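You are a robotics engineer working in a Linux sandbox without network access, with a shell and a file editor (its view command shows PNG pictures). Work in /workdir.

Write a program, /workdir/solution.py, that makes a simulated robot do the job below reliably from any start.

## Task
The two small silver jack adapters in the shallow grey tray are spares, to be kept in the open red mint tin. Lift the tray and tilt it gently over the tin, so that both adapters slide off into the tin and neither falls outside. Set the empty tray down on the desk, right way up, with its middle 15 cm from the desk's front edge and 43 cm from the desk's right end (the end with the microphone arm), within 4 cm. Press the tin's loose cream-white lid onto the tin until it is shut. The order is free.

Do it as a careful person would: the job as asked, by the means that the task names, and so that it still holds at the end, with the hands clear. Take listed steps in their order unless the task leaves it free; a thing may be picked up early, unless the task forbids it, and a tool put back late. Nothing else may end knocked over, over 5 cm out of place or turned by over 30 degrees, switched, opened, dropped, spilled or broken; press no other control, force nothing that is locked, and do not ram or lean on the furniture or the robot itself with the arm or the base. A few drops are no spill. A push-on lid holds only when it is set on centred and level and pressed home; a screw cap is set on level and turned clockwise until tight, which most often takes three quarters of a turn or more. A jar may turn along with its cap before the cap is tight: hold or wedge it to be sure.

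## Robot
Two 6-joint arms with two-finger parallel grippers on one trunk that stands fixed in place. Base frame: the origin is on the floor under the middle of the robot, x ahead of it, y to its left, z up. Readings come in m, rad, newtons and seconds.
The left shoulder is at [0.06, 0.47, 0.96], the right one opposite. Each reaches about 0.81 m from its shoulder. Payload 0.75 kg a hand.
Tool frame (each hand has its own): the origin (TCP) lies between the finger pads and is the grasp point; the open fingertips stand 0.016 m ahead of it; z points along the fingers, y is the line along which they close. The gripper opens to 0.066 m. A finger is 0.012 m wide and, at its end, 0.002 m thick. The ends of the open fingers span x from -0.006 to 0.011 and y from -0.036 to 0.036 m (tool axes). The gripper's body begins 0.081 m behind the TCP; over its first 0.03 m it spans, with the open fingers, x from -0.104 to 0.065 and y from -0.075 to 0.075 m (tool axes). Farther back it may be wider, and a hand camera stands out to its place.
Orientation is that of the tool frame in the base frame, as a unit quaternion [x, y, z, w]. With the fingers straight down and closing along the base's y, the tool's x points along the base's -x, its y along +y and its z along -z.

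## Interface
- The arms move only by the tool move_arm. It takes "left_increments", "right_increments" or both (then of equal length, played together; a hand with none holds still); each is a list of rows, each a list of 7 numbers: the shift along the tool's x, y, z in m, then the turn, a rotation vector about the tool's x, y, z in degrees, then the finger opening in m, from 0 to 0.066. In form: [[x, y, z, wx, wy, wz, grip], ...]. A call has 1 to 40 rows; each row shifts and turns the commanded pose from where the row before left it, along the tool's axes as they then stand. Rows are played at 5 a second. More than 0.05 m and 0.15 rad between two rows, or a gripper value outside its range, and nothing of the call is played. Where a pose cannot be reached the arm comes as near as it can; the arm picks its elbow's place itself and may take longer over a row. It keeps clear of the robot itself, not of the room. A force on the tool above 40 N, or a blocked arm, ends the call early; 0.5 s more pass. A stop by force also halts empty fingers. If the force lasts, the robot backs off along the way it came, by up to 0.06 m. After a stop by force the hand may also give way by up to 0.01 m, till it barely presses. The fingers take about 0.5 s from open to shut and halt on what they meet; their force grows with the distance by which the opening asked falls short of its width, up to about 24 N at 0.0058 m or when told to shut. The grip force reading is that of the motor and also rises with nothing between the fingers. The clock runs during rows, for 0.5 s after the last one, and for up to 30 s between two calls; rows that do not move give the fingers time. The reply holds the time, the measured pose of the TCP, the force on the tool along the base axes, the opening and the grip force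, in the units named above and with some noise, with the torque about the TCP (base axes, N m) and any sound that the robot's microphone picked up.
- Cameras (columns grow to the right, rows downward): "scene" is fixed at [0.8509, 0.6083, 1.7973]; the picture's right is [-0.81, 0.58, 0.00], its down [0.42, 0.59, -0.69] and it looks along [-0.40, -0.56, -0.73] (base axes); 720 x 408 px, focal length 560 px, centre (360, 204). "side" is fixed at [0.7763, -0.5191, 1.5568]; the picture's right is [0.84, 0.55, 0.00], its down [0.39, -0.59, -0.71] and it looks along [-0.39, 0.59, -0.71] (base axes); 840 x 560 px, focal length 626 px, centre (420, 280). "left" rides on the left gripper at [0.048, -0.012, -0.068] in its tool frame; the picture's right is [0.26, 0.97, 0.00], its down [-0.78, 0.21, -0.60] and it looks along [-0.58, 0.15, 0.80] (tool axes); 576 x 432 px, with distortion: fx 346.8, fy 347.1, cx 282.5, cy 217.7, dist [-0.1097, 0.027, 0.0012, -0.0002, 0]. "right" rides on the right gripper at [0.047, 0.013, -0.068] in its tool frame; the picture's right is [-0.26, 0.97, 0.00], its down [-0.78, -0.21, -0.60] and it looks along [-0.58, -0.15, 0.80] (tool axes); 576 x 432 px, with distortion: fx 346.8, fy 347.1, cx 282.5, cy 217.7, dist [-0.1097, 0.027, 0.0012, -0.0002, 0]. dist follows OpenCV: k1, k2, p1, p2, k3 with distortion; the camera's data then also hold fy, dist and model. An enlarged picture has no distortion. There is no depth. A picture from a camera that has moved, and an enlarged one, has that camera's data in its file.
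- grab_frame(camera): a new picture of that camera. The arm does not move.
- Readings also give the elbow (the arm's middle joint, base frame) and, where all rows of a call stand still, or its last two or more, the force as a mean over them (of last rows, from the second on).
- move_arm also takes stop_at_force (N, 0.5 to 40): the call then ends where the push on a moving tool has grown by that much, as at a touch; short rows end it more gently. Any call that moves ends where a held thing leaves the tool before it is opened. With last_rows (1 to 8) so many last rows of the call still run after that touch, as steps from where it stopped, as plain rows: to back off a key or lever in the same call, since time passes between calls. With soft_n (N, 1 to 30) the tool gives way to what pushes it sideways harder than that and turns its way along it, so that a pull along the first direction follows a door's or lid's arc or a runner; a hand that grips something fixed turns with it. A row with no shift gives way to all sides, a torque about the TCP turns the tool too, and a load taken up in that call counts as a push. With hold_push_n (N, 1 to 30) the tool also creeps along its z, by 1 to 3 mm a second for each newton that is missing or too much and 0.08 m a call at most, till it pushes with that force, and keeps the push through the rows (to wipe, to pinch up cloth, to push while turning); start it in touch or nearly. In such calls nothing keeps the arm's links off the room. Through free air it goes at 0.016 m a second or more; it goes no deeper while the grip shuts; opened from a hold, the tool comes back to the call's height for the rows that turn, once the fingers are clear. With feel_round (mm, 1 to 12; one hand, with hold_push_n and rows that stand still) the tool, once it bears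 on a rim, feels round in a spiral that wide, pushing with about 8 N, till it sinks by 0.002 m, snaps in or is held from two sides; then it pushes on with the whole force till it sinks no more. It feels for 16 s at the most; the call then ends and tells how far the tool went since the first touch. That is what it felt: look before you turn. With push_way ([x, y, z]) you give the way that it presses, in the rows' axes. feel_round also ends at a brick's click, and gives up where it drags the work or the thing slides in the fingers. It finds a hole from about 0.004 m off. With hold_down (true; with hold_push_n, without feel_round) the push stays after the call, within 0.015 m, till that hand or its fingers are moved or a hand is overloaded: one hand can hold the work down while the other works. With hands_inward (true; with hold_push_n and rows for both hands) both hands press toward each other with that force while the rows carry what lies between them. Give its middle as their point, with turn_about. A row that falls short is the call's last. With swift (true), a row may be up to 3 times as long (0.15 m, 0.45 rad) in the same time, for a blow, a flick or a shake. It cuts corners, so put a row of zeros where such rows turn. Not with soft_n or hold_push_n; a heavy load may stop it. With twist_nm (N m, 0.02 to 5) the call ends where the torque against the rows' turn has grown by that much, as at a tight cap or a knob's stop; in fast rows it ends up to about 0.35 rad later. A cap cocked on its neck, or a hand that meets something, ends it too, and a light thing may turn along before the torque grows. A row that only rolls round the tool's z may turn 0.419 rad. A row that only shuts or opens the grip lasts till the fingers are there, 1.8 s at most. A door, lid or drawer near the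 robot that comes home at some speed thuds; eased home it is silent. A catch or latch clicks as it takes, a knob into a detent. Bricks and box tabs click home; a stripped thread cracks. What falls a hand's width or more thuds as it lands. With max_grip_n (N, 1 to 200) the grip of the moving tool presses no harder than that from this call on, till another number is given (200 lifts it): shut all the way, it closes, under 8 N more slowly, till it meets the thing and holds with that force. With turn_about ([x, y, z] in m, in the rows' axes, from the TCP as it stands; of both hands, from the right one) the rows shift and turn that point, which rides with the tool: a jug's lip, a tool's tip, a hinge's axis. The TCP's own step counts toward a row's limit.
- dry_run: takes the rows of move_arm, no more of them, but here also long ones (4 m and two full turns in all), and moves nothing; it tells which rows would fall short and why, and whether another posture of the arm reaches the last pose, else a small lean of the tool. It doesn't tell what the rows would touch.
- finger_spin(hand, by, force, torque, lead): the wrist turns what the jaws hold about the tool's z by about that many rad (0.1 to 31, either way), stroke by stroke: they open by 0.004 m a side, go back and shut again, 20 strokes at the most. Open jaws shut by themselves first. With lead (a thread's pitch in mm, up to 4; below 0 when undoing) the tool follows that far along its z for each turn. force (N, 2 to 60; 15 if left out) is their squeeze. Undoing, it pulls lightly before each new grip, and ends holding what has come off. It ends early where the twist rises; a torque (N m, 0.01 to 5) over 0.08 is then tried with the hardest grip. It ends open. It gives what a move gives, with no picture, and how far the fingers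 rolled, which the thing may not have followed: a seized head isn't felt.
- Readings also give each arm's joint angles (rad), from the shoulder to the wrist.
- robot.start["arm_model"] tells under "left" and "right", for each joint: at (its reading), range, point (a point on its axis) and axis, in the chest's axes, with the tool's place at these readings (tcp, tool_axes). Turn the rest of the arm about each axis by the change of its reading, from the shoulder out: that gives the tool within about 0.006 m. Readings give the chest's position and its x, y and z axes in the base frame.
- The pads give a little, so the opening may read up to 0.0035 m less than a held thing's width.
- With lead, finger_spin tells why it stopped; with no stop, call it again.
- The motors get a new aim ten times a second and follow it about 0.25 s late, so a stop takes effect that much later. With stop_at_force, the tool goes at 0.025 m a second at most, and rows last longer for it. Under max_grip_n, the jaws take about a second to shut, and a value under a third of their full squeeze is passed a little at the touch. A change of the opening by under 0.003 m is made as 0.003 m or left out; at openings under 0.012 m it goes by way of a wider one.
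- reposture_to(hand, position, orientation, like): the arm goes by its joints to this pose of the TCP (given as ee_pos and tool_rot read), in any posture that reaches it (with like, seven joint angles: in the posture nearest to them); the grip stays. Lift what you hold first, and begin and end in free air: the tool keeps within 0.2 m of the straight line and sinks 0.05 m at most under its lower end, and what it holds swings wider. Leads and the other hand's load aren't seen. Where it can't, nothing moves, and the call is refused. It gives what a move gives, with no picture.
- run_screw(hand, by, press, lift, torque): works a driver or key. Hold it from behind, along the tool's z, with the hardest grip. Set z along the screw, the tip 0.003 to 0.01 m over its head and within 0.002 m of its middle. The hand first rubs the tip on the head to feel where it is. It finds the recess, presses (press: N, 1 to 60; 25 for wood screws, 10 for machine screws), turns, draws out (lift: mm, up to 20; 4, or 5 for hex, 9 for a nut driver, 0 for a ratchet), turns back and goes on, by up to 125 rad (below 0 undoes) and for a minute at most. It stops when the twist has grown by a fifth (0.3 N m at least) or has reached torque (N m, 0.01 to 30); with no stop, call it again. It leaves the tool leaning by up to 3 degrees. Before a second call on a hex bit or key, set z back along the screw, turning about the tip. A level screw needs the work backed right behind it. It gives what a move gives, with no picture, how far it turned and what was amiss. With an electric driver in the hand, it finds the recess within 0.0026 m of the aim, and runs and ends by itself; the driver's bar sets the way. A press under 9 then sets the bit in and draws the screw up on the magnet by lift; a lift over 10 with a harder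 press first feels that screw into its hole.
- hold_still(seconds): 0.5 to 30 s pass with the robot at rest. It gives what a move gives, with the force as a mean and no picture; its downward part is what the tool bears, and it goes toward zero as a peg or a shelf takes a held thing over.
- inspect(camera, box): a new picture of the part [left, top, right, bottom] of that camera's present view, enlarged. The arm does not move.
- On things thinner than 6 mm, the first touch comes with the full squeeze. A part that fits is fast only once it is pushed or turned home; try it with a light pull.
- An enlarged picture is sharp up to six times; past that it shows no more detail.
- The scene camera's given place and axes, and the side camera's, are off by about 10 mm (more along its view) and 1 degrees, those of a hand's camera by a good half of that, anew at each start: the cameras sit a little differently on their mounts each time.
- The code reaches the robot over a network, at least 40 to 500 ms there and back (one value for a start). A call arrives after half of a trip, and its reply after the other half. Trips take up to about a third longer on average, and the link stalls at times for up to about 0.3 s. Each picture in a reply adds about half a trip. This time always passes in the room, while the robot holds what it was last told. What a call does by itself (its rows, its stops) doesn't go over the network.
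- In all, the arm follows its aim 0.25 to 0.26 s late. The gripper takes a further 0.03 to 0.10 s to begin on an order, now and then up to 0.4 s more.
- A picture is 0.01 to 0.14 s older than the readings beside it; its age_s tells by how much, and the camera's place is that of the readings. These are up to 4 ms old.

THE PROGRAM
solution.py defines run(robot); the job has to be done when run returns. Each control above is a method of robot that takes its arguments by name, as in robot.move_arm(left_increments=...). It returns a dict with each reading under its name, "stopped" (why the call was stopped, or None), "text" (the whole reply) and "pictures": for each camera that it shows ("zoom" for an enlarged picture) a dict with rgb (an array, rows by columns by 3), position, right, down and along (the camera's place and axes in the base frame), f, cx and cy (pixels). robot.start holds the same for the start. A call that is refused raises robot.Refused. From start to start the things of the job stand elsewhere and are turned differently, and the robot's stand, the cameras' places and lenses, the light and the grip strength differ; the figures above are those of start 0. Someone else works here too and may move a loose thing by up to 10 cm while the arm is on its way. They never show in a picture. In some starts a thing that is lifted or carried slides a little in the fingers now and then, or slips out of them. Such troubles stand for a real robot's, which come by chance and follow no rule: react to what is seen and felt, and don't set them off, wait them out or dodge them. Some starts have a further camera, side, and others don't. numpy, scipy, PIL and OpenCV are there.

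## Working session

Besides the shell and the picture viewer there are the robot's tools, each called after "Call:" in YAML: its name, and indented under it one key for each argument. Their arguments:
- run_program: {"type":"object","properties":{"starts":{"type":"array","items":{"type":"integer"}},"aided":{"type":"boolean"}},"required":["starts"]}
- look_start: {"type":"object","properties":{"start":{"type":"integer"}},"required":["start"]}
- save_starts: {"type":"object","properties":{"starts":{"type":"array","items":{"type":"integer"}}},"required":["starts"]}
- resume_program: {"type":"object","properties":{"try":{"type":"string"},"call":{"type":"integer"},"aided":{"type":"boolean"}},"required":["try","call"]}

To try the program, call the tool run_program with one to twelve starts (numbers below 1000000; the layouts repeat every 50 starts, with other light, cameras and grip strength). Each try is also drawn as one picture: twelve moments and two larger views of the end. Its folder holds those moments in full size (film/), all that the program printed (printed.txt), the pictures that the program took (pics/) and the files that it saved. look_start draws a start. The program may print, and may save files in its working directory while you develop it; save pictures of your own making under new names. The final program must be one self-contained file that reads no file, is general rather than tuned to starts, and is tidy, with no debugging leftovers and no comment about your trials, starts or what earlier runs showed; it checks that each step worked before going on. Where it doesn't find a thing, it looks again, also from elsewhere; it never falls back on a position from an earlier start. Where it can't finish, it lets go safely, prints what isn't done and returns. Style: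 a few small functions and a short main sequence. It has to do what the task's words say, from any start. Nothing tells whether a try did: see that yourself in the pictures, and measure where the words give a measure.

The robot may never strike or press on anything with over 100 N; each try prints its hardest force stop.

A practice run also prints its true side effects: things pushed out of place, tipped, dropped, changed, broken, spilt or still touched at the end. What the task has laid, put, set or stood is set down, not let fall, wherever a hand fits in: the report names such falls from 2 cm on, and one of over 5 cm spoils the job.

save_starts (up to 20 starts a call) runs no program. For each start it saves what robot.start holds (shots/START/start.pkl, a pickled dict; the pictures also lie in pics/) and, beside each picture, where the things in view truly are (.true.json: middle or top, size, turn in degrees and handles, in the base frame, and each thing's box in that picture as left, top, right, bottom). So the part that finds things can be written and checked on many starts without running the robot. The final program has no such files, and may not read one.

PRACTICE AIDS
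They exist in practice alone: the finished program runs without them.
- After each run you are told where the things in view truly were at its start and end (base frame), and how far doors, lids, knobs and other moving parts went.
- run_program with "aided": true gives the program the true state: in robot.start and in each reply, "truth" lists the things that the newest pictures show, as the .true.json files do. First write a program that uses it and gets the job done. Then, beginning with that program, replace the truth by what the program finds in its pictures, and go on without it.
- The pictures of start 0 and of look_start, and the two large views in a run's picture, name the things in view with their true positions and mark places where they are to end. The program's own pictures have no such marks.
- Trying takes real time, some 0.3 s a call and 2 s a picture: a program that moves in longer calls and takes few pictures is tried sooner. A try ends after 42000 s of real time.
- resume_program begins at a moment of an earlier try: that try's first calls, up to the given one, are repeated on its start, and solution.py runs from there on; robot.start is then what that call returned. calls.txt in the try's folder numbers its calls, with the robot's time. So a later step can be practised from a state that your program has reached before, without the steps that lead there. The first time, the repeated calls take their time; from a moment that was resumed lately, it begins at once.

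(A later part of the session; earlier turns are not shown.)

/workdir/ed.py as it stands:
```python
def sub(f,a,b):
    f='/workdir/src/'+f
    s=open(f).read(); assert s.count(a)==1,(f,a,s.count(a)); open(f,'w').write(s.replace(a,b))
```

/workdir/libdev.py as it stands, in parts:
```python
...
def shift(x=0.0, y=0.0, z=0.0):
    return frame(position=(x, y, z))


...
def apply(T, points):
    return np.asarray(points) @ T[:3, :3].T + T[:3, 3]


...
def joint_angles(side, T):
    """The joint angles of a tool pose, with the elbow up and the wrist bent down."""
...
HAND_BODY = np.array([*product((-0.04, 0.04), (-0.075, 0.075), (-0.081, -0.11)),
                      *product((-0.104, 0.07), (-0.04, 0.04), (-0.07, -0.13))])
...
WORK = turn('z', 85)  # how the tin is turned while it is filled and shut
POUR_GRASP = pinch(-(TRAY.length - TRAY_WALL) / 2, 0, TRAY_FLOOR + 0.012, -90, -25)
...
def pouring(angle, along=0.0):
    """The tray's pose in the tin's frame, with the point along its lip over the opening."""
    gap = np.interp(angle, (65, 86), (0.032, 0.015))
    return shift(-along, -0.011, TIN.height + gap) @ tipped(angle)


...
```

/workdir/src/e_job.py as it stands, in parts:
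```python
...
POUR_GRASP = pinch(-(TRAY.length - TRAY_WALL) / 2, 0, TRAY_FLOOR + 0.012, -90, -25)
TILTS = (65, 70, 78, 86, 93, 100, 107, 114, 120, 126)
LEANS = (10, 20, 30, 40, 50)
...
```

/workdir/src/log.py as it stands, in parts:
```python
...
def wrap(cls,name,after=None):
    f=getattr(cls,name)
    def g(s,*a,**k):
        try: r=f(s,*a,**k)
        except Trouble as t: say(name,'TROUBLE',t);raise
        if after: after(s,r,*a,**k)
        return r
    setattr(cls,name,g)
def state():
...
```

Call:
run_program:
  starts: [18,0,36,38]
  aided: true

```text
start 18: the program ran to its end; ended at 120 s after 86 calls; force stops 0; side effects: none; picture: runs/032_start18/film.png
truly, at the start (base frame, m): badge blank tray middle [0.5, -0.13, 0.807], turned -90.0 degrees; mint tin middle [0.422, 0.06, 0.835], turned 8.0 degrees; jack adapter middle [0.5, -0.146, 0.809], turned -90.0 degrees; jack adapter middle [0.509, -0.121, 0.809], turned -90.0 degrees; studio desk top [0.52, 0.04, 0.8], turned -90.0 degrees; microphone boom middle [0.522, -0.286, 1.223], turned to 45.0 degrees (shut -5.0, open 45.0); mint tin lid middle [0.5, 0.15, 0.806], turned -90.0 degrees
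truly, at the end (base frame, m): badge blank tray middle [0.477, -0.232, 0.807], turned -112.0 degrees; mint tin middle [0.422, 0.06, 0.835], turned 8.0 degrees; jack adapter middle [0.464, -0.254, 0.808], turned -111.0 degrees; jack adapter middle [0.482, -0.235, 0.808], turned -112.0 degrees; studio desk top [0.52, 0.04, 0.8], turned -90.0 degrees; headphones middle [0.521, 0.395, 0.842], turned -70.0 degrees; microphone arm middle [0.395, -0.579, 0.965], turned to -20.0 degrees (shut -20.0, open 80.0); mint tin lid middle [0.5, 0.15, 0.806], turned -90.0 degrees; microphone boom middle [0.522, -0.286, 1.223], turned to 45.0 degrees (shut -5.0, open 45.0); space bar middle [0.367, 0.16, 0.678], slid to -0.0 (shut 0.0, open 0.002); computer mouse middle [0.44, -0.43, 0.679], turned -98.0 degrees; right arrow key middle [0.367, -0.041, 0.678], slid to -0.0 (shut 0.0, open 0.002); down arrow key middle [0.367, -0.022, 0.678], slid to -0.0 (shut 0.0, open 0.002); right alt key middle [0.367, 0.084, 0.678], slid to -0.0 (shut 0.0, open 0.002); up arrow key middle [0.387, -0.022, 0.678], slid to -0.0 (shut 0.0, open 0.002); computer keyboard middle [0.409, 0.12, 0.667], turned -90.0 degrees
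truly, parts that move: microphone boom turns from -5 (shut) to 45 (open) degrees: 45 at the start, 45 to 45 on the way, 45 at the end; microphone arm turns from -20 (shut) to 80 (open) degrees: -20 at the start, -20 to -20 on the way, -20 at the end; function key slides from 0 (shut) to 2 (open) mm: -0 at the start, -0 to -0 on the way, -0 at the end; space bar slides from 0 (shut) to 2 (open) mm: -0 at the start, -0 to -0 on the way, -0 at the end; left alt key slides from 0 (shut) to 2 (open) mm: -0 at the start, -0 to -0 on the way, -0 at the end; left control key slides from 0 (shut) to 2 (open) mm: -0 at the start, -0 to -0 on the way, -0 at the end; right alt key slides from 0 (shut) to 2 (open) mm: -0 at the start, -0 to -0 on the way, -0 at the end; right control key slides from 0 (shut) to 2 (open) mm: -0 at the start, -0 to -0 on the way, -0 at the end
Trouble: the right arm stopped: stopped in row 6 (right hand): the held thing left the tool; the commanded pose is now the measured one.
Trouble: the tin is out of reach.
Trouble: the tin is out of reach.
Trouble: the tin is out of reach.
Not done: pouring the adapters into the tin, setting the tray down at its goal, shutting the tin, putting the tin back.

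start 0: the program ran to its end; ended at 102 s after 67 calls; force stops 0; side effects: none; picture: runs/032_start0/film.png
truly, at the start (base frame, m): badge blank tray middle [0.5, -0.18, 0.807], turned -90.0 degrees; mint tin middle [0.623, 0.044, 0.835], turned 93.0 degrees; jack adapter middle [0.5, -0.196, 0.809], turned -90.0 degrees; jack adapter middle [0.509, -0.171, 0.809], turned -90.0 degrees; studio desk top [0.52, -0.01, 0.8], turned -90.0 degrees; microphone boom middle [0.522, -0.336, 1.223], turned to 45.0 degrees (shut -5.0, open 45.0); mint tin lid middle [0.5, 0.1, 0.806], turned -90.0 degrees; headphones middle [0.521, 0.344, 0.842], turned -70.0 degrees
truly, at the end (base frame, m): badge blank tray middle [0.5, -0.28, 0.807], turned -111.0 degrees; mint tin middle [0.623, 0.044, 0.835], turned 93.0 degrees; jack adapter middle [0.498, -0.293, 0.808], turned -111.0 degrees; jack adapter middle [0.516, -0.274, 0.808], turned -112.0 degrees; studio desk top [0.52, -0.01, 0.8], turned -90.0 degrees; headphones middle [0.521, 0.344, 0.842], turned -70.0 degrees; right arrow key middle [0.367, -0.091, 0.678], slid to -0.0 (shut 0.0, open 0.002); microphone arm middle [0.394, -0.629, 0.965], turned to -20.0 degrees (shut -20.0, open 80.0); mint tin lid middle [0.5, 0.1, 0.806], turned -90.0 degrees; microphone boom middle [0.522, -0.336, 1.223], turned to 45.0 degrees (shut -5.0, open 45.0); down arrow key middle [0.367, -0.072, 0.678], slid to -0.0 (shut 0.0, open 0.002); headphone lead middle [0.496, 0.523, 0.808]; up arrow key middle [0.387, -0.072, 0.678], slid to -0.0 (shut 0.0, open 0.002); left arrow key middle [0.367, -0.052, 0.678], slid to -0.0 (shut 0.0, open 0.002); computer mouse middle [0.44, -0.48, 0.679], turned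 -98.0 degrees; right shift key middle [0.391, -0.006, 0.678], slid to -0.0 (shut 0.0, open 0.002)
truly, parts that move: microphone boom turns from -5 (shut) to 45 (open) degrees: 45 at the start, 45 to 45 on the way, 45 at the end; right arrow key slides from 0 (shut) to 2 (open) mm: -0 at the start, -0 to -0 on the way, -0 at the end; left alt key slides from 0 (shut) to 2 (open) mm: -0 at the start, -0 to -0 on the way, -0 at the end; function key slides from 0 (shut) to 2 (open) mm: -0 at the start, -0 to -0 on the way, -0 at the end; left control key slides from 0 (shut) to 2 (open) mm: -0 at the start, -0 to -0 on the way, -0 at the end; space bar slides from 0 (shut) to 2 (open) mm: -0 at the start, -0 to -0 on the way, -0 at the end; full stop key slides from 0 (shut) to 2 (open) mm: -0 at the start, -0 to -0 on the way, -0 at the end; right alt key slides from 0 (shut) to 2 (open) mm: -0 at the start, -0 to -0 on the way, -0 at the end
Trouble: the tin is out of reach.
Trouble: the tin is out of reach.
Trouble: the tin is out of reach.
Trouble: the tin is out of reach.
Not done: pouring the adapters into the tin, setting the tray down at its goal, shutting the tin, putting the tin back.

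start 36: the program ran to its end; ended at 89 s after 63 calls; force stops 0; side effects: none; picture: runs/032_start36/film.png
truly, at the start (base frame, m): badge blank tray middle [0.5, -0.08, 0.807], turned -90.0 degrees; mint tin middle [0.565, 0.072, 0.835], turned -153.0 degrees; jack adapter middle [0.5, -0.096, 0.809], turned -90.0 degrees; jack adapter middle [0.509, -0.071, 0.809], turned -90.0 degrees; studio desk top [0.52, 0.09, 0.8], turned -90.0 degrees; microphone boom middle [0.522, -0.236, 1.223], turned to 45.0 degrees (shut -5.0, open 45.0); mint tin lid middle [0.5, 0.2, 0.806], turned -90.0 degrees
truly, at the end (base frame, m): badge blank tray middle [0.49, -0.177, 0.807], turned -118.0 degrees; mint tin middle [0.565, 0.072, 0.835], turned -153.0 degrees; jack adapter middle [0.481, -0.198, 0.808], turned -118.0 degrees; jack adapter middle [0.502, -0.18, 0.808], turned -118.0 degrees; studio desk top [0.52, 0.09, 0.8], turned -90.0 degrees; microphone arm middle [0.395, -0.529, 0.965], turned to -20.0 degrees (shut -20.0, open 80.0); headphones middle [0.521, 0.445, 0.842], turned -70.0 degrees; mint tin lid middle [0.5, 0.2, 0.806], turned -90.0 degrees; computer mouse middle [0.44, -0.38, 0.679], turned -98.0 degrees; microphone boom middle [0.522, -0.236, 1.223], turned to 45.0 degrees (shut -5.0, open 45.0); computer keyboard middle [0.409, 0.17, 0.667], turned -90.0 degrees
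truly, parts that move: microphone boom turns from -5 (shut) to 45 (open) degrees: 45 at the start, 45 to 45 on the way, 45 at the end; microphone arm turns from -20 (shut) to 80 (open) degrees: -20 at the start, -20 to -20 on the way, -20 at the end; space bar slides from 0 (shut) to 2 (open) mm: -0 at the start, -0 to -0 on the way, -0 at the end; function key slides from 0 (shut) to 2 (open) mm: -0 at the start, -0 to -0 on the way, -0 at the end; right alt key slides from 0 (shut) to 2 (open) mm: -0 at the start, -0 to -0 on the way, -0 at the end; left alt key slides from 0 (shut) to 2 (open) mm: -0 at the start, -0 to -0 on the way, -0 at the end; right control key slides from 0 (shut) to 2 (open) mm: -0 at the start, -0 to -0 on the way, -0 at the end; left control key slides from 0 (shut) to 2 (open) mm: -0 at the start, -0 to -0 on the way, -0 at the end
Trouble: the tin is out of reach.
Trouble: the tin is out of reach.
Trouble: the tin is out of reach.
Trouble: the tin is out of reach.
Not done: pouring the adapters into the tin, setting the tray down at its goal, shutting the tin, putting the tin back.

start 38: the program ran to its end; ended at 83 s after 67 calls; force stops 0; side effects: none; picture: runs/032_start38/film.png
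truly, at the start (base frame, m): badge blank tray middle [0.4, -0.13, 0.807], turned -90.0 degrees; mint tin middle [0.547, 0.079, 0.835], turned -82.0 degrees; jack adapter middle [0.4, -0.146, 0.809], turned -90.0 degrees; jack adapter middle [0.409, -0.121, 0.809], turned -90.0 degrees; studio desk top [0.42, 0.04, 0.8], turned -90.0 degrees; microphone boom middle [0.422, -0.286, 1.223], turned to 45.0 degrees (shut -5.0, open 45.0); mint tin lid middle [0.4, 0.15, 0.806], turned -90.0 degrees; gate pedal footswitch middle [0.566, -0.142, 0.847], slid to -0.0 (shut 0.0, open 0.004); headphones middle [0.421, 0.394, 0.842], turned -70.0 degrees; chorus pedal footswitch middle [0.596, -0.067, 0.847], slid to -0.0 (shut 0.0, open 0.004); preamp power switch middle [0.632, -0.24, 0.911], turned to 38.0 degrees (shut 0.0, open 38.0)
truly, at the end (base frame, m): badge blank tray middle [0.394, -0.241, 0.807], turned -110.0 degrees; mint tin middle [0.547, 0.079, 0.835], turned -82.0 degrees; jack adapter middle [0.386, -0.252, 0.808], turned -108.0 degrees; jack adapter middle [0.404, -0.231, 0.808], turned -110.0 degrees; studio desk top [0.42, 0.04, 0.8], turned -90.0 degrees; headphones middle [0.421, 0.394, 0.842], turned -70.0 degrees; mint tin lid middle [0.4, 0.15, 0.806], turned -90.0 degrees; microphone arm middle [0.294, -0.579, 0.965], turned to -20.0 degrees (shut -20.0, open 80.0); microphone boom middle [0.422, -0.286, 1.223], turned to 45.0 degrees (shut -5.0, open 45.0); space bar middle [0.267, 0.16, 0.678], slid to -0.0 (shut 0.0, open 0.002); right arrow key middle [0.267, -0.041, 0.678], slid to -0.0 (shut 0.0, open 0.002); gate pedal footswitch middle [0.566, -0.142, 0.847], slid to -0.0 (shut 0.0, open 0.004); down arrow key middle [0.267, -0.022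, 0.678], slid to -0.0 (shut 0.0, open 0.002); computer keyboard middle [0.309, 0.12, 0.667], turned -90.0 degrees; right alt key middle [0.267, 0.084, 0.678], slid to -0.0 (shut 0.0, open 0.002); left arrow key middle [0.267, -0.002, 0.678], slid to -0.0 (shut 0.0, open 0.002)
truly, parts that move: microphone boom turns from -5 (shut) to 45 (open) degrees: 45 at the start, 45 to 45 on the way, 45 at the end; gate pedal footswitch slides from 0 (shut) to 4 (open) mm: -0 at the start, -0 to -0 on the way, -0 at the end; chorus pedal footswitch slides from 0 (shut) to 4 (open) mm: -0 at the start, -0 to -0 on the way, -0 at the end; preamp power switch turns from 0 (shut) to 38 (open) degrees: 38 at the start, 38 to 38 on the way, 38 at the end; microphone arm turns from -20 (shut) to 80 (open) degrees: -20 at the start, -20 to -20 on the way, -20 at the end; function key slides from 0 (shut) to 2 (open) mm: -0 at the start, -0 to -0 on the way, -0 at the end; space bar slides from 0 (shut) to 2 (open) mm: -0 at the start, -0 to -0 on the way, -0 at the end; left alt key slides from 0 (shut) to 2 (open) mm: -0 at the start, -0 to -0 on the way, -0 at the end
Trouble: the tin is out of reach.
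Trouble: the tin is out of reach.
Trouble: the tin is out of reach.
Trouble: the tin is out of reach.
Not done: pouring the adapters into the tin, setting the tray down at its goal, shutting the tin, putting the tin back.
```

```bash
cd /workdir; for s in 18 38; do echo == $s; cut -c1-150 runs/032_start$s/trace.txt | tail -n +9; done; cat t20.py
```

```text
== 18
24 #8 search tin 0.92 410,64,779/-1,4,10 G 3,-2,-21 E -10,5,-21/2
27 #9 examine lid 0.98 500,152,795/-2,-3,-86 G 6,-1,-5 E 0,2,-5/4
27 ==== STEP survey True [('tin', '422,60,800', 8), ('lid', '500,150,800', -90)]
31 #10 measure_desk tray 0.69 501,-110,781/-0,0,89 G 11,6,-19 E 1,20,-19/-1
33 #12 marks -0.00649999999999995
33 DESK 332,-649,800/0,0,-1 tray rel 160,542,0/0,0,90 true 160,540
36 #13 examine tray 0.78 502,-127,796/1,-1,89 G -3,-3,-4 E 2,2,-4/-1
38 #14 take tray 0.38 518,-130,785/1,-2,89 G 17,-3,-11 E 18,-0,-15/-1
43 touch right 2,1,13 11
44 grip right 0.0023
44 took tray right lean 20 to 489,-244,800/0,0,65
48 move TROUBLE the right arm stopped: stopped in row 6 (right hand): the held thing left the tool; the commanded pose is now the measured one
48 pour TROUBLE the right arm stopped: stopped in row 6 (right hand): the held thing left the tool; the commanded pose is now the measured one
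55 #15 measure_desk tray 0.76 486,-147,791/1,-1,84 G -0,-2,-9 E -9,11,-9/-0
57 #17 marks -0.008499999999999952
57 DESK 332,-655,800/0,0,0 tray rel 154,508,0/0,0,84 true 155,512
60 #18 examine tray 0.74 497,-156,796/1,-1,83 G -4,-3,-4 E 2,2,-4/-1
62 #19 take tray 0.40 511,-160,786/1,-2,83 G 14,-4,-10 E 16,-2,-14/-1
68 touch right 2,1,11 9
69 grip right 0.0023
69 took tray right lean 20 to 493,-239,800/0,0,65
77 touch right 3,1,10 7
83 #20 measure_desk tray 0.76 469,-220,790/2,-1,68 G 2,1,-10 E -8,12,-10/-0
85 #22 marks -0.013999999999999957
85 DESK 333,-654,800/0,0,0 tray rel 136,434,0/0,0,68 true 137,438
85 take TROUBLE the tin is out of reach
85 pour TROUBLE the tin is out of reach
86 take TROUBLE the tin is out of reach
86 pour TROUBLE the tin is out of reach
86 take TROUBLE the tin is out of reach
86 pour TROUBLE the tin is out of reach
86 ==== STEP g False [('tin', '422,60,800', 8), ('lid', '500,150,800', -90)]
== 38
23 #8 search tin 0.91 565,77,797/-3,-3,95 G -5,2,-3 E 16,-4,-3/-3
26 #9 examine lid 0.96 400,154,789/0,-3,87 G 10,-3,-11 E -0,3,-11/-3
26 ==== STEP survey True [('tin', '547,79,800', -82), ('lid', '400,150,800', -90)]
31 #10 measure_desk tray 0.74 391,-127,791/2,-2,88 G -0,0,-9 E -9,3,-9/-2
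33 #12 marks -0.0034999999999999476
33 DESK 212,-657,800/0,0,-2 tray rel 160,536,-0/0,0,90 true 160,540
36 #13 examine tray 0.74 400,-133,794/2,-2,86 G 0,-4,-6 E 1,-4,-6/-4
38 #14 take tray 0.48 396,-133,792/2,-2,86 G -5,0,-2 E -4,-3,-8/-4
45 touch right 1,2,-1 10
46 grip right 0.0023
46 took tray right lean 20 to 386,-244,800/0,0,65
58 touch right 1,1,1 2
64 #15 measure_desk tray 0.73 388,-233,783/1,1,67 G 8,2,-17 E -6,8,-17/-3
66 #17 marks -0.002999999999999947
66 DESK 214,-646,800/0,0,-3 tray rel 156,420,-0/0,0,70 true 154,429
66 take TROUBLE the tin is out of reach
66 pour TROUBLE the tin is out of reach
67 take TROUBLE the tin is out of reach
67 pour TROUBLE the tin is out of reach
67 take TROUBLE the tin is out of reach
67 pour TROUBLE the tin is out of reach
67 take TROUBLE the tin is out of reach
67 pour TROUBLE the tin is out of reach
67 ==== STEP g False [('tin', '547,79,800', -82), ('lid', '400,150,800', -90)]
from libdev import *
class R: pass
r=R();r.start=pickle.load(open('shots/0/start.pkl','rb'));rng=np.random.default_rng(0);n=0;from collections import Counter;C=Counter()
while n<300:
    xd,yd=rng.choice([.42,.47,.52]),rng.choice([-.01,.04,.09]);dx,dy=rng.uniform(-.13,.13,2)
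    if np.hypot(dx,dy)>.128 or dx<.03: continue
    n+=1;j=Job(r);j.corner=shift(xd-.18,yd-.71,.8);j.front=j.corner@shift(rng.normal(0,.004),.54)
    j.at=dict(tin=shift(xd+dx,yd+.01+dy,.8)@turn('z',rng.uniform(0,360)),lid=shift(xd-.02,yd+.11,.8)@turn('z',90),tray=shift(xd-.03,yd-.29,.8)@TRAY_TURN)
    d=(float(xd),float(yd),j.at['tin'][:2,3].round(3).tolist(),round(heading(facing(j.at['tin'],WORK))))
    p=j.choose(TIN,j.tin_plans())
    if not p: print('no fetch',d);C['nofetch']+=1;continue
    C['wall' if p.width<.01 else 'body']+=1
    j.home=j.at['tin'];j.at['tin']=p.way[-1];j.at['lid']=ON_TIN@j.at['tin'];p=j.choose(LID,j.return_plans())
    if not p: print('no return',d);C['noreturn']+=1
print(C)
```

```bash
cd /workdir; cat > t25.py <<'E'
from libdev import *
for x,y in product((.43,.455),(-.1,-.05,0,.05)):
    tin=shift(x,y,.8)@WORK
    print(x,y,[(a,joint_angles('right',tin@pouring(a)@POUR_GRASP).round().astype(int).tolist()) for a in (65,100,120,126)])
E
python3 t25.py
```

```text
0.43 -0.1 [(65, [50, 13, 101, -44, 49, 79]), (100, [63, 21, 120, -97, 64, 139]), (120, [66, 33, 121, -109, 86, 155]), (126, [66, 38, 120, -111, 93, 159])]
0.43 -0.05 [(65, [54, 20, 91, -43, 55, 80]), (100, [66, 26, 109, -92, 66, 133]), (120, [69, 38, 110, -106, 86, 149]), (126, [69, 42, 109, -109, 92, 152])]
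0.43 0 [(65, [58, 28, 78, -41, 60, 79]), (100, [69, 33, 97, -88, 68, 127]), (120, [72, 43, 98, -104, 85, 141]), (126, [72, 46, 97, -107, 91, 144])]
0.43 0.05 [(65, [61, 37, 62, -39, 67, 77]), (100, [71, 40, 83, -84, 70, 120]), (120, [73, 49, 84, -102, 85, 134]), (126, [73, 52, 83, -106, 90, 136])]
0.455 -0.1 [(65, [47, 16, 97, -43, 49, 76]), (100, [59, 22, 117, -99, 62, 138]), (120, [63, 34, 118, -112, 84, 155]), (126, [63, 38, 117, -115, 91, 158])]
0.455 -0.05 [(65, [52, 23, 86, -41, 54, 76]), (100, [63, 28, 106, -94, 64, 132]), (120, [66, 38, 107, -109, 84, 148]), (126, [66, 42, 107, -112, 90, 151])]
0.455 0 [(65, [55, 30, 74, -40, 60, 76]), (100, [66, 34, 94, -90, 66, 126]), (120, [68, 44, 95, -106, 83, 141]), (126, [69, 47, 94, -110, 89, 143])]
0.455 0.05 [(65, [58, 40, 57, -38, 68, 73]), (100, [68, 42, 80, -85, 68, 118]), (120, [71, 50, 81, -103, 83, 133]), (126, [71, 53, 80, -108, 87, 135])]
```

```bash
cd /workdir; cat > t25.py <<'E'
from libdev import *
tin=shift(.43,0,.8)@WORK
for a in (65,100,107,114,120,126):
    P=tin@pouring(a)@POUR_GRASP
    B=apply(P,HAND_BODY);print(a,P[:3,3].round(3),'low',B[B[:,2].argmin()].round(3),'wrist',apply(P,(0,0,-.2)).round(3))
E
python3 t25.py; grep -h POUR runs/0*/trace.txt | awk '{print $3,$4,$0}' | grep -E "^(107|114|120) " | cut -c1-140 | tail -40
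```

```text
65 [ 0.445 -0.075  0.963] low [ 0.344 -0.107  0.972] wrist [ 0.317 -0.064  1.116]
100 [ 0.413 -0.073  0.937] low [ 0.324 -0.105  0.888] wrist [ 0.221 -0.056  0.989]
107 [ 0.407 -0.072  0.934] low [ 0.325 -0.105  0.874] wrist [ 0.21  -0.055  0.962]
114 [ 0.402 -0.072  0.93 ] low [ 0.328 -0.105  0.862] wrist [ 0.203 -0.054  0.934]
120 [ 0.398 -0.071  0.927] low [ 0.271 -0.1    0.845] wrist [ 0.199 -0.054  0.909]
126 [ 0.394 -0.071  0.922] low [ 0.276 -0.101  0.829] wrist [ 0.198 -0.054  0.884]
120 121 194 POUR 120 121 tin 441,-1 lip 5,-14 gap 10 ad ['-4,-5,8', '-1,9,8']
120 121 142 POUR 120 121 tin 443,35 lip 6,-17 gap 10 ad ['0,-12,8', '-5,11,8']
120 122 124 POUR 120 122 tin 446,69 lip 5,-18 gap 16 ad ['7,-3,8', '-1,17,8']
120 122 133 POUR 120 122 tin 446,60 lip 14,-19 gap 10 ad ['3,-10,8', '4,7,8']
120 120 130 POUR 120 120 tin 441,-11 lip 6,-10 gap 0 ad ['3,-15,8', '3,17,8']
107 106 148 POUR 107 106 tin 430,5 lip 0,-9 gap 6 ad ['-15,-14,84', '-4,5,8']
114 113 153 POUR 114 113 tin 427,5 lip 2,-11 gap 7 ad ['3,15,8', '-5,3,8']
120 120 158 POUR 120 120 tin 427,5 lip 2,-12 gap 8 ad ['3,15,8', '-5,3,8']
```

```bash
cd /workdir; python3 - <<'E'
from ed import sub
sub('e_job.py','114, 120, 126)','114, 120)')
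E
python3 - <<'E'
from ed import sub
sub('log.py',"    setattr(cls,name,g)","    g.__name__=name;setattr(cls,name,g)")
E
./mk.sh log; python3 t20.py
```

```text
Counter({'body': 286, 'wall': 14})
```

Call:
run_program:
  starts: [18,0,36,38]
  aided: true

```text
start 18: the program ran to its end; ended at 567 s after 439 calls; force stops 0; side effects: none; picture: runs/033_start18/film.png
truly, at the start (base frame, m): badge blank tray middle [0.5, -0.13, 0.807], turned -90.0 degrees; mint tin middle [0.422, 0.06, 0.835], turned 8.0 degrees; jack adapter middle [0.5, -0.146, 0.809], turned -90.0 degrees; jack adapter middle [0.509, -0.121, 0.809], turned -90.0 degrees; studio desk top [0.52, 0.04, 0.8], turned -90.0 degrees; microphone boom middle [0.522, -0.286, 1.223], turned to 45.0 degrees (shut -5.0, open 45.0); mint tin lid middle [0.5, 0.15, 0.806], turned -90.0 degrees
truly, at the end (base frame, m): badge blank tray middle [0.484, -0.239, 0.807], turned -110.0 degrees; mint tin middle [0.461, 0.048, 0.835], turned -118.0 degrees; jack adapter middle [0.449, 0.056, 0.808], turned 66.0 degrees; jack adapter middle [0.458, 0.046, 0.808], turned 71.0 degrees; studio desk top [0.52, 0.04, 0.8], turned -90.0 degrees; headphones middle [0.521, 0.395, 0.842], turned -70.0 degrees; microphone arm middle [0.395, -0.579, 0.965], turned to -20.0 degrees (shut -20.0, open 80.0); mint tin lid middle [0.495, 0.152, 0.806], turned -82.0 degrees; space bar middle [0.367, 0.16, 0.678], slid to -0.0 (shut 0.0, open 0.002); microphone boom middle [0.522, -0.286, 1.223], turned to 45.0 degrees (shut -5.0, open 45.0); computer mouse middle [0.44, -0.43, 0.679], turned -98.0 degrees; right arrow key middle [0.367, -0.041, 0.678], slid to -0.0 (shut 0.0, open 0.002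); down arrow key middle [0.367, -0.022, 0.678], slid to -0.0 (shut 0.0, open 0.002); right alt key middle [0.367, 0.084, 0.678], slid to -0.0 (shut 0.0, open 0.002); up arrow key middle [0.387, -0.022, 0.678], slid to -0.0 (shut 0.0, open 0.002); computer keyboard middle [0.409, 0.12, 0.667], turned -90.0 degrees
truly, parts that move: microphone boom turns from -5 (shut) to 45 (open) degrees: 45 at the start, 45 to 45 on the way, 45 at the end; microphone arm turns from -20 (shut) to 80 (open) degrees: -20 at the start, -20 to -20 on the way, -20 at the end; function key slides from 0 (shut) to 2 (open) mm: -0 at the start, -0 to -0 on the way, -0 at the end; space bar slides from 0 (shut) to 2 (open) mm: -0 at the start, -0 to -0 on the way, -0 at the end; left alt key slides from 0 (shut) to 2 (open) mm: -0 at the start, -0 to -0 on the way, -0 at the end; left control key slides from 0 (shut) to 2 (open) mm: -0 at the start, -0 to -0 on the way, -0 at the end; right alt key slides from 0 (shut) to 2 (open) mm: -0 at the start, -0 to -0 on the way, -0 at the end; right control key slides from 0 (shut) to 2 (open) mm: -0 at the start, -0 to -0 on the way, -0 at the end
Trouble: the tin is not seen where it should be.
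Trouble: the tin is not seen where it should be.
Trouble: the tin is not seen where it should be.
Trouble: the tin is not seen where it should be.
Not done: shutting the tin, putting the tin back.

start 0: the program ran to its end; ended at 492 s after 337 calls; force stops 1, the hardest at 48 N; side effects: none; picture: runs/033_start0/film.png
truly, at the start (base frame, m): badge blank tray middle [0.5, -0.18, 0.807], turned -90.0 degrees; mint tin middle [0.623, 0.044, 0.835], turned 93.0 degrees; jack adapter middle [0.5, -0.196, 0.809], turned -90.0 degrees; jack adapter middle [0.509, -0.171, 0.809], turned -90.0 degrees; studio desk top [0.52, -0.01, 0.8], turned -90.0 degrees; microphone boom middle [0.522, -0.336, 1.223], turned to 45.0 degrees (shut -5.0, open 45.0); mint tin lid middle [0.5, 0.1, 0.806], turned -90.0 degrees; headphones middle [0.521, 0.344, 0.842], turned -70.0 degrees
truly, at the end (base frame, m): badge blank tray middle [0.494, -0.274, 0.807], turned -109.0 degrees; mint tin middle [0.624, 0.042, 0.835], turned 103.0 degrees; jack adapter middle [0.62, 0.04, 0.808], turned 103.0 degrees; jack adapter middle [0.608, 0.036, 0.808], turned 103.0 degrees; studio desk top [0.52, -0.01, 0.8], turned -90.0 degrees; headphones middle [0.521, 0.344, 0.842], turned -70.0 degrees; right arrow key middle [0.367, -0.091, 0.678], slid to -0.0 (shut 0.0, open 0.002); down arrow key middle [0.367, -0.072, 0.678], slid to -0.0 (shut 0.0, open 0.002); microphone arm middle [0.394, -0.629, 0.965], turned to -20.0 degrees (shut -20.0, open 80.0); microphone boom middle [0.522, -0.336, 1.223], turned to 45.0 degrees (shut -5.0, open 45.0); headphone lead middle [0.496, 0.523, 0.808]; up arrow key middle [0.387, -0.072, 0.678], slid to -0.0 (shut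 0.0, open 0.002); left arrow key middle [0.367, -0.052, 0.678], slid to -0.0 (shut 0.0, open 0.002); computer mouse middle [0.44, -0.48, 0.679], turned -98.0 degrees; right shift key middle [0.391, -0.006, 0.678], slid to -0.0 (shut 0.0, open 0.002); enter key middle [0.412, -0.013, 0.678], slid to -0.0 (shut 0.0, open 0.002)
truly, parts that move: microphone boom turns from -5 (shut) to 45 (open) degrees: 45 at the start, 45 to 45 on the way, 45 at the end; right arrow key slides from 0 (shut) to 2 (open) mm: -0 at the start, -0 to -0 on the way, -0 at the end; left alt key slides from 0 (shut) to 2 (open) mm: -0 at the start, -0 to -0 on the way, -0 at the end; function key slides from 0 (shut) to 2 (open) mm: -0 at the start, -0 to -0 on the way, -0 at the end; left control key slides from 0 (shut) to 2 (open) mm: -0 at the start, -0 to -0 on the way, -0 at the end; space bar slides from 0 (shut) to 2 (open) mm: -0 at the start, -0 to -0 on the way, -0 at the end; full stop key slides from 0 (shut) to 2 (open) mm: -0 at the start, -0 to -0 on the way, -0 at the end; right alt key slides from 0 (shut) to 2 (open) mm: -0 at the start, -0 to -0 on the way, -0 at the end
Trouble: the right arm stopped: stopped in row 1 (right hand): the force on the tool passed its limit at 48 N (the readings are from after the stop); the commanded pose is now the measured one.
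The job is done.

start 36: the program ran to its end; ended at 415 s after 306 calls; force stops 0; side effects: none; picture: runs/033_start36/film.png
truly, at the start (base frame, m): badge blank tray middle [0.5, -0.08, 0.807], turned -90.0 degrees; mint tin middle [0.565, 0.072, 0.835], turned -153.0 degrees; jack adapter middle [0.5, -0.096, 0.809], turned -90.0 degrees; jack adapter middle [0.509, -0.071, 0.809], turned -90.0 degrees; studio desk top [0.52, 0.09, 0.8], turned -90.0 degrees; microphone boom middle [0.522, -0.236, 1.223], turned to 45.0 degrees (shut -5.0, open 45.0); mint tin lid middle [0.5, 0.2, 0.806], turned -90.0 degrees
truly, at the end (base frame, m): badge blank tray middle [0.501, -0.183, 0.807], turned -124.0 degrees; mint tin middle [0.575, 0.13, 0.835], turned -153.0 degrees; jack adapter middle [0.579, 0.117, 0.808], turned -151.0 degrees; jack adapter middle [0.564, 0.14, 0.808], turned 34.0 degrees; studio desk top [0.52, 0.09, 0.8], turned -90.0 degrees; microphone arm middle [0.395, -0.529, 0.965], turned to -20.0 degrees (shut -20.0, open 80.0); headphones middle [0.521, 0.445, 0.842], turned -70.0 degrees; computer mouse middle [0.44, -0.38, 0.679], turned -98.0 degrees; microphone boom middle [0.522, -0.236, 1.223], turned to 45.0 degrees (shut -5.0, open 45.0); mint tin lid middle [0.575, 0.13, 0.876], turned 26.0 degrees; computer keyboard middle [0.409, 0.17, 0.667], turned -90.0 degrees
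truly, parts that move: microphone boom turns from -5 (shut) to 45 (open) degrees: 45 at the start, 45 to 45 on the way, 45 at the end; microphone arm turns from -20 (shut) to 80 (open) degrees: -20 at the start, -20 to -20 on the way, -20 at the end; space bar slides from 0 (shut) to 2 (open) mm: -0 at the start, -0 to -0 on the way, -0 at the end; function key slides from 0 (shut) to 2 (open) mm: -0 at the start, -0 to -0 on the way, -0 at the end; right alt key slides from 0 (shut) to 2 (open) mm: -0 at the start, -0 to -0 on the way, -0 at the end; left alt key slides from 0 (shut) to 2 (open) mm: -0 at the start, -0 to -0 on the way, -0 at the end; right control key slides from 0 (shut) to 2 (open) mm: -0 at the start, -0 to -0 on the way, -0 at the end; left control key slides from 0 (shut) to 2 (open) mm: -0 at the start, -0 to -0 on the way, -0 at the end
Trouble: the tin is not seen where it should be.
The job is done.

start 38: the program ran to its end; ended at 354 s after 293 calls; force stops 0; side effects: none; picture: runs/033_start38/film.png
truly, at the start (base frame, m): badge blank tray middle [0.4, -0.13, 0.807], turned -90.0 degrees; mint tin middle [0.547, 0.079, 0.835], turned -82.0 degrees; jack adapter middle [0.4, -0.146, 0.809], turned -90.0 degrees; jack adapter middle [0.409, -0.121, 0.809], turned -90.0 degrees; studio desk top [0.42, 0.04, 0.8], turned -90.0 degrees; microphone boom middle [0.422, -0.286, 1.223], turned to 45.0 degrees (shut -5.0, open 45.0); mint tin lid middle [0.4, 0.15, 0.806], turned -90.0 degrees; gate pedal footswitch middle [0.566, -0.142, 0.847], slid to -0.0 (shut 0.0, open 0.004); headphones middle [0.421, 0.394, 0.842], turned -70.0 degrees; chorus pedal footswitch middle [0.596, -0.067, 0.847], slid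 to -0.0 (shut 0.0, open 0.004); preamp power switch middle [0.632, -0.24, 0.911], turned to 38.0 degrees (shut 0.0, open 38.0)
truly, at the end (base frame, m): badge blank tray middle [0.398, -0.249, 0.807], turned -115.0 degrees; mint tin middle [0.516, 0.08, 0.835], turned -81.0 degrees; jack adapter middle [0.5, 0.079, 0.808], turned -83.0 degrees; jack adapter middle [0.52, 0.083, 0.808], turned 129.0 degrees; studio desk top [0.42, 0.04, 0.8], turned -90.0 degrees; headphones middle [0.421, 0.394, 0.842], turned -70.0 degrees; microphone arm middle [0.294, -0.579, 0.965], turned to -20.0 degrees (shut -20.0, open 80.0); microphone boom middle [0.422, -0.286, 1.223], turned to 45.0 degrees (shut -5.0, open 45.0); space bar middle [0.267, 0.16, 0.678], slid to -0.0 (shut 0.0, open 0.002); mint tin lid middle [0.516, 0.08, 0.876], turned 97.0 degrees; right arrow key middle [0.267, -0.041, 0.678], slid to -0.0 (shut 0.0, open 0.002); gate pedal footswitch middle [0.566, -0.142, 0.847], slid to -0.0 (shut 0.0, open 0.004); down arrow key middle [0.267, -0.022, 0.678], slid to -0.0 (shut 0.0, open 0.002); computer keyboard middle [0.309, 0.12, 0.667], turned -90.0 degrees; right alt key middle [0.267, 0.084, 0.678], slid to -0.0 (shut 0.0, open 0.002); left arrow key middle [0.267, -0.002, 0.678], slid to -0.0 (shut 0.0, open 0.002)
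truly, parts that move: microphone boom turns from -5 (shut) to 45 (open) degrees: 45 at the start, 45 to 45 on the way, 45 at the end; gate pedal footswitch slides from 0 (shut) to 4 (open) mm: -0 at the start, -0 to -0 on the way, -0 at the end; chorus pedal footswitch slides from 0 (shut) to 4 (open) mm: -0 at the start, -0 to -0 on the way, -0 at the end; preamp power switch turns from 0 (shut) to 38 (open) degrees: 38 at the start, 38 to 38 on the way, 38 at the end; microphone arm turns from -20 (shut) to 80 (open) degrees: -20 at the start, -20 to -20 on the way, -20 at the end; function key slides from 0 (shut) to 2 (open) mm: -0 at the start, -0 to -0 on the way, -0 at the end; space bar slides from 0 (shut) to 2 (open) mm: -0 at the start, -0 to -0 on the way, -0 at the end; left alt key slides from 0 (shut) to 2 (open) mm: -0 at the start, -0 to -0 on the way, -0 at the end
The job is done.
```

```bash
cd /workdir; echo == 18; cut -c1-130 runs/033_start18/trace.txt | grep -v tilt_tray | tail -n +28 | head -75
```

```text
== 18
76 took tray right lean 20 to 499,-234,800/0,0,65
89 touch right 2,2,11 7
95 #20 measure_desk tray 0.71 498,-228,766/-3,2,67 G 20,-0,-34 E 12,12,-34/-1
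97 #22 marks 0.004860000000000059
97 DESK 339,-645,800/0,0,-1 tray rel 152,420,0/0,0,68 true 146,430
101 #23 examine tin 0.99 423,57,794/-2,3,12 G -8,2,-6 E 3,-1,-6/4
103 #24 take tin 0.81 420,60,793/-2,3,12 G -4,4,-1 E -1,2,-7/4
106 grip left 0.0489
106 took tin left lean 20 to 430,-0,800/0,0,-95
116 touch left 1,-2,6 8
122 #25 examine tin 0.94 432,-1,795/2,3,85 G -7,5,-5 E 3,-1,-5/4
126 #26 examine tray 0.71 496,-239,786/-3,-1,67 G 4,-4,-14 E 10,1,-14/-1
128 #27 take tray 0.34 485,-238,787/-3,-1,67 G -12,1,0 E -2,2,-13/-1
134 touch right -0,2,8 9
135 grip right 0.0023
135 took tray right lean 25 to 475,-4,947/-65,0,85
145 POUR 65 56 tin 430,2 lip 1,-7 gap 20 ad ['-16,-15,102', '14,-17,106']
151 POUR 70 62 tin 430,2 lip -5,-6 gap 37 ad ['-18,-12,117', '11,-17,123']
156 POUR 78 76 tin 430,2 lip 11,-1 gap 28 ad ['-2,-7,106', '28,-9,114']
161 POUR 86 86 tin 430,2 lip 1,-10 gap 14 ad ['-12,-15,91', '17,-17,100']
166 POUR 93 93 tin 431,1 lip 4,-6 gap 17 ad ['-10,-11,94', '-4,5,8']
171 POUR 100 100 tin 431,1 lip 4,-8 gap 19 ad ['-10,-13,96', '-4,5,8']
176 POUR 107 107 tin 431,1 lip 5,-7 gap 15 ad ['-9,-11,94', '-4,5,8']
181 POUR 114 114 tin 431,0 lip 3,-7 gap 16 ad ['2,13,8', '-4,0,8']
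186 POUR 120 120 tin 431,0 lip 6,-8 gap 18 ad ['2,13,8', '-4,0,8']
195 touch right 0,1,13 10
202 #47 measure_desk tray 0.76 476,-228,790/1,-1,71 G 1,-1,-10 E -8,11,-10/1
204 #49 marks None
204 DESK 330,-651,800/0,0,-0 tray rel 142,424,-0/0,0,71 true 144,431
204 ABOVE right 0
208 ==== STEP pour True [('tin', '431,0,800', -99), ('lid', '500,150,800', -90)]
208 ==== STEP place_tray True [('tin', '431,0,800', -99), ('lid', '500,150,800', -90)]
212 #51 examine tin 0.94 431,-3,795/2,3,85 G -9,7,-5 E 2,-1,-6/4
215 #52 examine lid 0.98 501,152,795/-2,-3,-86 G 4,-3,-5 E 1,2,-5/4
217 #53 take lid 0.94 503,143,801/-2,-4,-86 G 2,-9,6 E 3,-6,1/4
225 touch left -0,-2,1 7
226 grip left 0.052
226 took lid left lean 20 to 431,-3,888/0,0,-95
229 #54 shut_tin lid 0.64 503,144,825/-3,-3,-85 G 1,2,-1 E 4,-6,1/4
231 #55 shut_tin lid 0.63 431,-2,893/0,0,-96 G -0,0,-0 E 1,-6,-0/3
232 #56 shut_tin tin 0.33 427,-6,801/-2,-1,-96 G -4,-5,-5 E -2,-6,0/3
235 #57 shut_tin lid 0.63 431,-6,887/-3,-1,-96 G 0,-0,-0 E 1,-6,1/3
236 #58 shut_tin tin 0.28 427,-7,801/-3,-1,-97 G -0,-0,1 E -2,-6,1/2
248 touch left 0,-1,1 11
256 #59 examine tin 0.91 444,18,793/-2,-3,-105 G -5,0,-7 E 1,-1,-7/4
259 #60 examine lid 0.98 500,150,795/-2,-3,-86 G 5,-2,-5 E 1,3,-5/4
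261 #61 take lid 0.95 504,143,803/-2,-4,-86 G 4,-8,9 E 5,-5,3/4
270 touch left 1,-1,1 8
271 grip left 0.052
271 took lid left lean 30 to 444,18,888/0,0,-105
274 #62 shut_tin lid 0.84 504,142,828/-3,-3,-86 G 1,1,-1 E 7,-6,4/4
276 #63 shut_tin lid 0.74 443,19,892/-0,4,-105 G -1,-1,-3 E 1,-9,3/3
277 #64 shut_tin tin 0.31 442,11,804/-2,-3,-106 G -2,-8,-2 E -1,-7,4/3
280 #65 shut_tin lid 0.73 447,16,891/-2,-4,-106 G 1,2,-0 E 3,-7,6/3
281 #66 shut_tin tin 0.26 443,11,806/-2,-3,-106 G 1,0,2 E 0,-7,6/3
289 touch left 1,1,9 3
297 #67 examine tin 0.74 512,90,788/-1,3,27 G 5,0,-12 E -2,5,-12/4
300 #68 examine tin 0.96 516,84,794/-2,3,27 G -8,-3,-6 E 2,-1,-6/4
303 #69 examine tin 0.96 516,84,794/-2,3,27 G -9,-0,-6 E 2,-1,-6/4
305 #70 take tin 0.56 514,92,791/2,-3,-154 G -2,9,-3 E -0,7,-10/3
310 grip left 0.0489
310 took tin left lean 40 to 430,-0,800/0,0,85
319 touch left 1,-2,11 6
325 #71 examine tin 0.95 427,-3,795/2,3,87 G -9,9,-5 E 3,-1,-5/5
328 #72 examine lid 0.98 496,158,795/-2,-2,-77 G 5,-2,-5 E -0,2,-5/5
330 #73 take lid 0.94 499,150,801/-3,-4,-77 G 3,-8,5 E 3,-6,1/5
337 touch left 0,-2,1 2
338 grip left 0.052
338 took lid left lean 20 to 427,-3,888/0,0,-93
341 #74 shut_tin lid 0.70 497,152,824/-3,-4,-76 G -0,3,-1 E 5,-3,1/5
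343 #75 shut_tin lid 0.59 425,-2,890/-0,3,-95 G -0,-1,-2 E 1,-5,-1/3
344 #76 shut_tin tin 0.33 421,-7,800/-3,-0,-94 G -4,-5,-4 E -2,-7,0/4
351 #77 shut_tin lid 0.61 425,-8,886/-3,1,-95 G 0,-1,0 E 1,-6,1/3
352 #78 shut_tin tin 0.28 422,-7,801/-3,-1,-94 G 0,-0,1 E -2,-7,1/4
361 touch left 2,-1,1 7
```

```bash
cd /workdir; for s in 0 36 38; do echo == $s; cut -c1-140 runs/033_start$s/trace.txt | grep -E "took|grip|TROUBLE|STEP|POUR (65|86|100|120)|red_|press|SOUND|ABOVE|shut_tin"; done
```

```text
== 0
27 ==== STEP survey True [('tin', '623,44,800', 93), ('lid', '500,100,800', -90)]
47 grip right 0.0024
47 took tray right lean 20 to 492,-289,800/0,0,65
81 grip left 0.003
81 took tin left lean 50 to 430,-0,800/0,0,-95
106 move TROUBLE the right arm stopped: stopped in row 1 (right hand): the force on the tool passed its limit at 48 N (the readings are from
106 touch_down TROUBLE the right arm stopped: stopped in row 1 (right hand): the force on the tool passed its limit at 48 N (the readings ar
106 take TROUBLE the right arm stopped: stopped in row 1 (right hand): the force on the tool passed its limit at 48 N (the readings are from
106 pour TROUBLE the right arm stopped: stopped in row 1 (right hand): the force on the tool passed its limit at 48 N (the readings are from
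130 grip right 0.0024
130 took tray right lean 25 to 461,-15,947/-65,0,88
139 POUR 65 68 tin 415,-10 lip 4,-12 gap 22 ad ['-16,-19,103', '12,-22,108']
155 POUR 86 86 tin 415,-10 lip -1,-10 gap 11 ad ['-18,-16,88', '11,-17,96']
165 POUR 100 100 tin 415,-10 lip 2,-8 gap 16 ad ['-15,-12,93', '-5,14,8']
180 POUR 120 120 tin 415,-11 lip 0,-8 gap 10 ad ['-2,5,8', '-2,18,8']
197 ABOVE right 0
202 ==== STEP pour True [('tin', '415,-11,800', 87), ('lid', '500,100,800', -90)]
202 ==== STEP place_tray True [('tin', '415,-11,800', 87), ('lid', '500,100,800', -90)]
217 grip left 0.052
217 took lid left lean 20 to 417,-13,888/0,0,87
221 #55 shut_tin lid 0.68 503,94,824/0,2,90 G 1,-2,-2 E 2,-4,-3/-0
223 #56 shut_tin lid 0.62 415,-13,883/0,-0,87 G 0,-1,-0 E 0,-4,-4/-0
224 #57 shut_tin tin 0.47 401,-53,800/-0,3,89 G -15,-40,5 E -0,-3,-0/1
227 #58 shut_tin lid 0.62 401,-49,884/-0,3,89 G 0,0,0 E 1,-4,-4/-0
228 #59 shut_tin tin 0.34 400,-52,796/1,0,87 G -1,1,-4 E -1,-4,-4/-1
236 #60 shut_tin lid 0.58 404,-53,885/1,1,88 G 0,-0,-0 E 0,-4,-3/-0
237 #61 shut_tin tin 0.34 399,-52,797/1,0,87 G -1,0,0 E -1,-4,-3/-1
245 #62 shut_tin lid 0.62 399,-50,883/1,-0,87 G -0,0,-0 E 1,-4,-4/-0
246 #63 shut_tin tin 0.38 399,-52,796/1,0,87 G -0,0,-0 E -1,-4,-4/-1
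265 SOUND heard: snap
272 press 28 None
284 grip left 0.052
284 took lid left lean 30 to 
303 red_unchanged 0.92
303 ==== STEP shut_tin True [('tin', '401,-47,800', 86), ('lid', '401,-47,870', -92)]
315 grip left 0.0516
315 took lid left lean 50 to 627,42,870/0,0,-77
336 ==== STEP return_tin True [('tin', '624,42,800', 103), ('lid', '624,42,870', -76)]
== 36
26 ==== STEP survey True [('tin', '565,72,800', -153), ('lid', '500,200,800', -90)]
45 grip right 0.0024
45 took tray right lean 20 to 495,-177,800/0,0,65
69 take TROUBLE the tin is not seen where it should be
69 pour TROUBLE the tin is not seen where it should be
83 grip left 0.0493
83 took tin left lean 40 to 430,-0,800/0,0,-95
116 grip right 0.0024
116 took tray right lean 25 to 482,-9,947/-65,0,75
126 POUR 65 41 tin 431,6 lip 8,-5 gap 6 ad ['-19,-11,87', '7,-19,92']
142 POUR 86 66 tin 431,6 lip 11,-14 gap 5 ad ['-16,-20,85', '10,-25,92']
152 POUR 100 83 tin 431,6 lip 6,-18 gap 2 ad ['-22,-23,79', '5,-26,87']
167 POUR 120 111 tin 431,9 lip 13,-2 gap 8 ad ['2,14,8', '5,-12,8']
189 ABOVE right 0
193 ==== STEP pour True [('tin', '431,9,800', 74), ('lid', '500,200,800', -90)]
193 ==== STEP place_tray True [('tin', '431,9,800', 74), ('lid', '500,200,800', -90)]
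212 grip left 0.052
212 took lid left lean 30 to 440,5,888/0,0,-104
215 #52 shut_tin lid 0.85 496,192,814/-1,2,-89 G 1,-5,-2 E -2,-8,-8/1
217 #53 shut_tin lid 0.78 440,6,882/-0,-0,-104 G -0,-0,-0 E -3,-8,-8/1
218 #54 shut_tin tin 0.36 429,5,792/-0,1,-105 G -11,-0,-2 E -3,-4,-8/1
221 #55 shut_tin lid 0.75 428,2,875/-0,1,-105 G 0,-0,0 E -3,-8,-9/2
222 #56 shut_tin tin 0.32 429,7,792/-0,2,-105 G 1,1,-0 E -2,-4,-8/1
228 SOUND heard: snap
251 press 28 None
260 grip left 0.052
260 took lid left lean 30 to 
278 red_unchanged 0.88
278 ==== STEP shut_tin True [('tin', '437,9,800', 76), ('lid', '437,9,870', -105)]
287 grip left 0.05
287 took lid left lean 40 to 577,126,870/0,0,28
305 ==== STEP return_tin True [('tin', '575,130,800', -153), ('lid', '575,130,870', 26)]
== 38
26 ==== STEP survey True [('tin', '547,79,800', -82), ('lid', '400,150,800', -90)]
46 grip right 0.0023
46 took tray right lean 20 to 386,-244,800/0,0,65
75 grip left 0.0019
75 took tin left lean 40 to 430,-0,800/0,0,-95
104 grip right 0.0023
104 took tray right lean 25 to 457,-10,947/-65,0,85
113 POUR 65 67 tin 411,-11 lip 12,-5 gap 23 ad ['-3,-11,104', '25,-16,110']
128 POUR 86 86 tin 411,-11 lip 2,-7 gap 12 ad ['-9,-12,89', '19,-14,98']
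138 POUR 100 100 tin 414,-10 lip 1,-4 gap 17 ad ['-14,-7,95', '2,8,8']
140 SOUND heard: thud
154 POUR 120 120 tin 414,-10 lip -2,-11 gap 5 ad ['1,17,8', '2,-5,8']
171 ABOVE right 0
176 ==== STEP pour True [('tin', '414,-10,800', -84), ('lid', '400,150,800', -90)]
176 ==== STEP place_tray True [('tin', '414,-10,800', -84), ('lid', '400,150,800', -90)]
192 grip left 0.0521
192 took lid left lean 20 to 416,-6,888/0,0,-88
195 #49 shut_tin lid 0.84 403,163,823/2,-2,87 G -0,1,-2 E 5,12,-1/-3
198 #50 shut_tin lid 0.64 415,-4,890/0,-2,-88 G -0,2,0 E 1,1,-7/-4
199 #51 shut_tin tin 0.31 413,-5,793/-1,3,-89 G -3,2,-8 E -1,3,-7/-5
203 #52 shut_tin lid 0.68 413,-10,878/-1,4,-89 G 0,-1,-0 E 1,2,-7/-4
204 #53 shut_tin tin 0.33 414,-5,795/-0,2,-90 G 1,0,1 E -0,4,-5/-6
208 #54 shut_tin lid 0.66 414,-8,881/0,2,-90 G 0,-0,-0 E 1,0,-8/-4
209 #55 shut_tin tin 0.31 413,-5,794/-0,2,-91 G -1,-0,-1 E -1,4,-6/-7
232 SOUND heard: snap
238 press 28 None
250 grip left 0.0521
250 took lid left lean 20 to 
265 red_unchanged 0.99
265 ==== STEP shut_tin True [('tin', '415,-9,800', -85), ('lid', '415,-9,870', 93)]
273 grip left 0.0505
273 took lid left lean 20 to 515,83,870/0,0,-86
292 ==== STEP return_tin True [('tin', '516,80,800', -81), ('lid', '516,80,870', 97)]
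```

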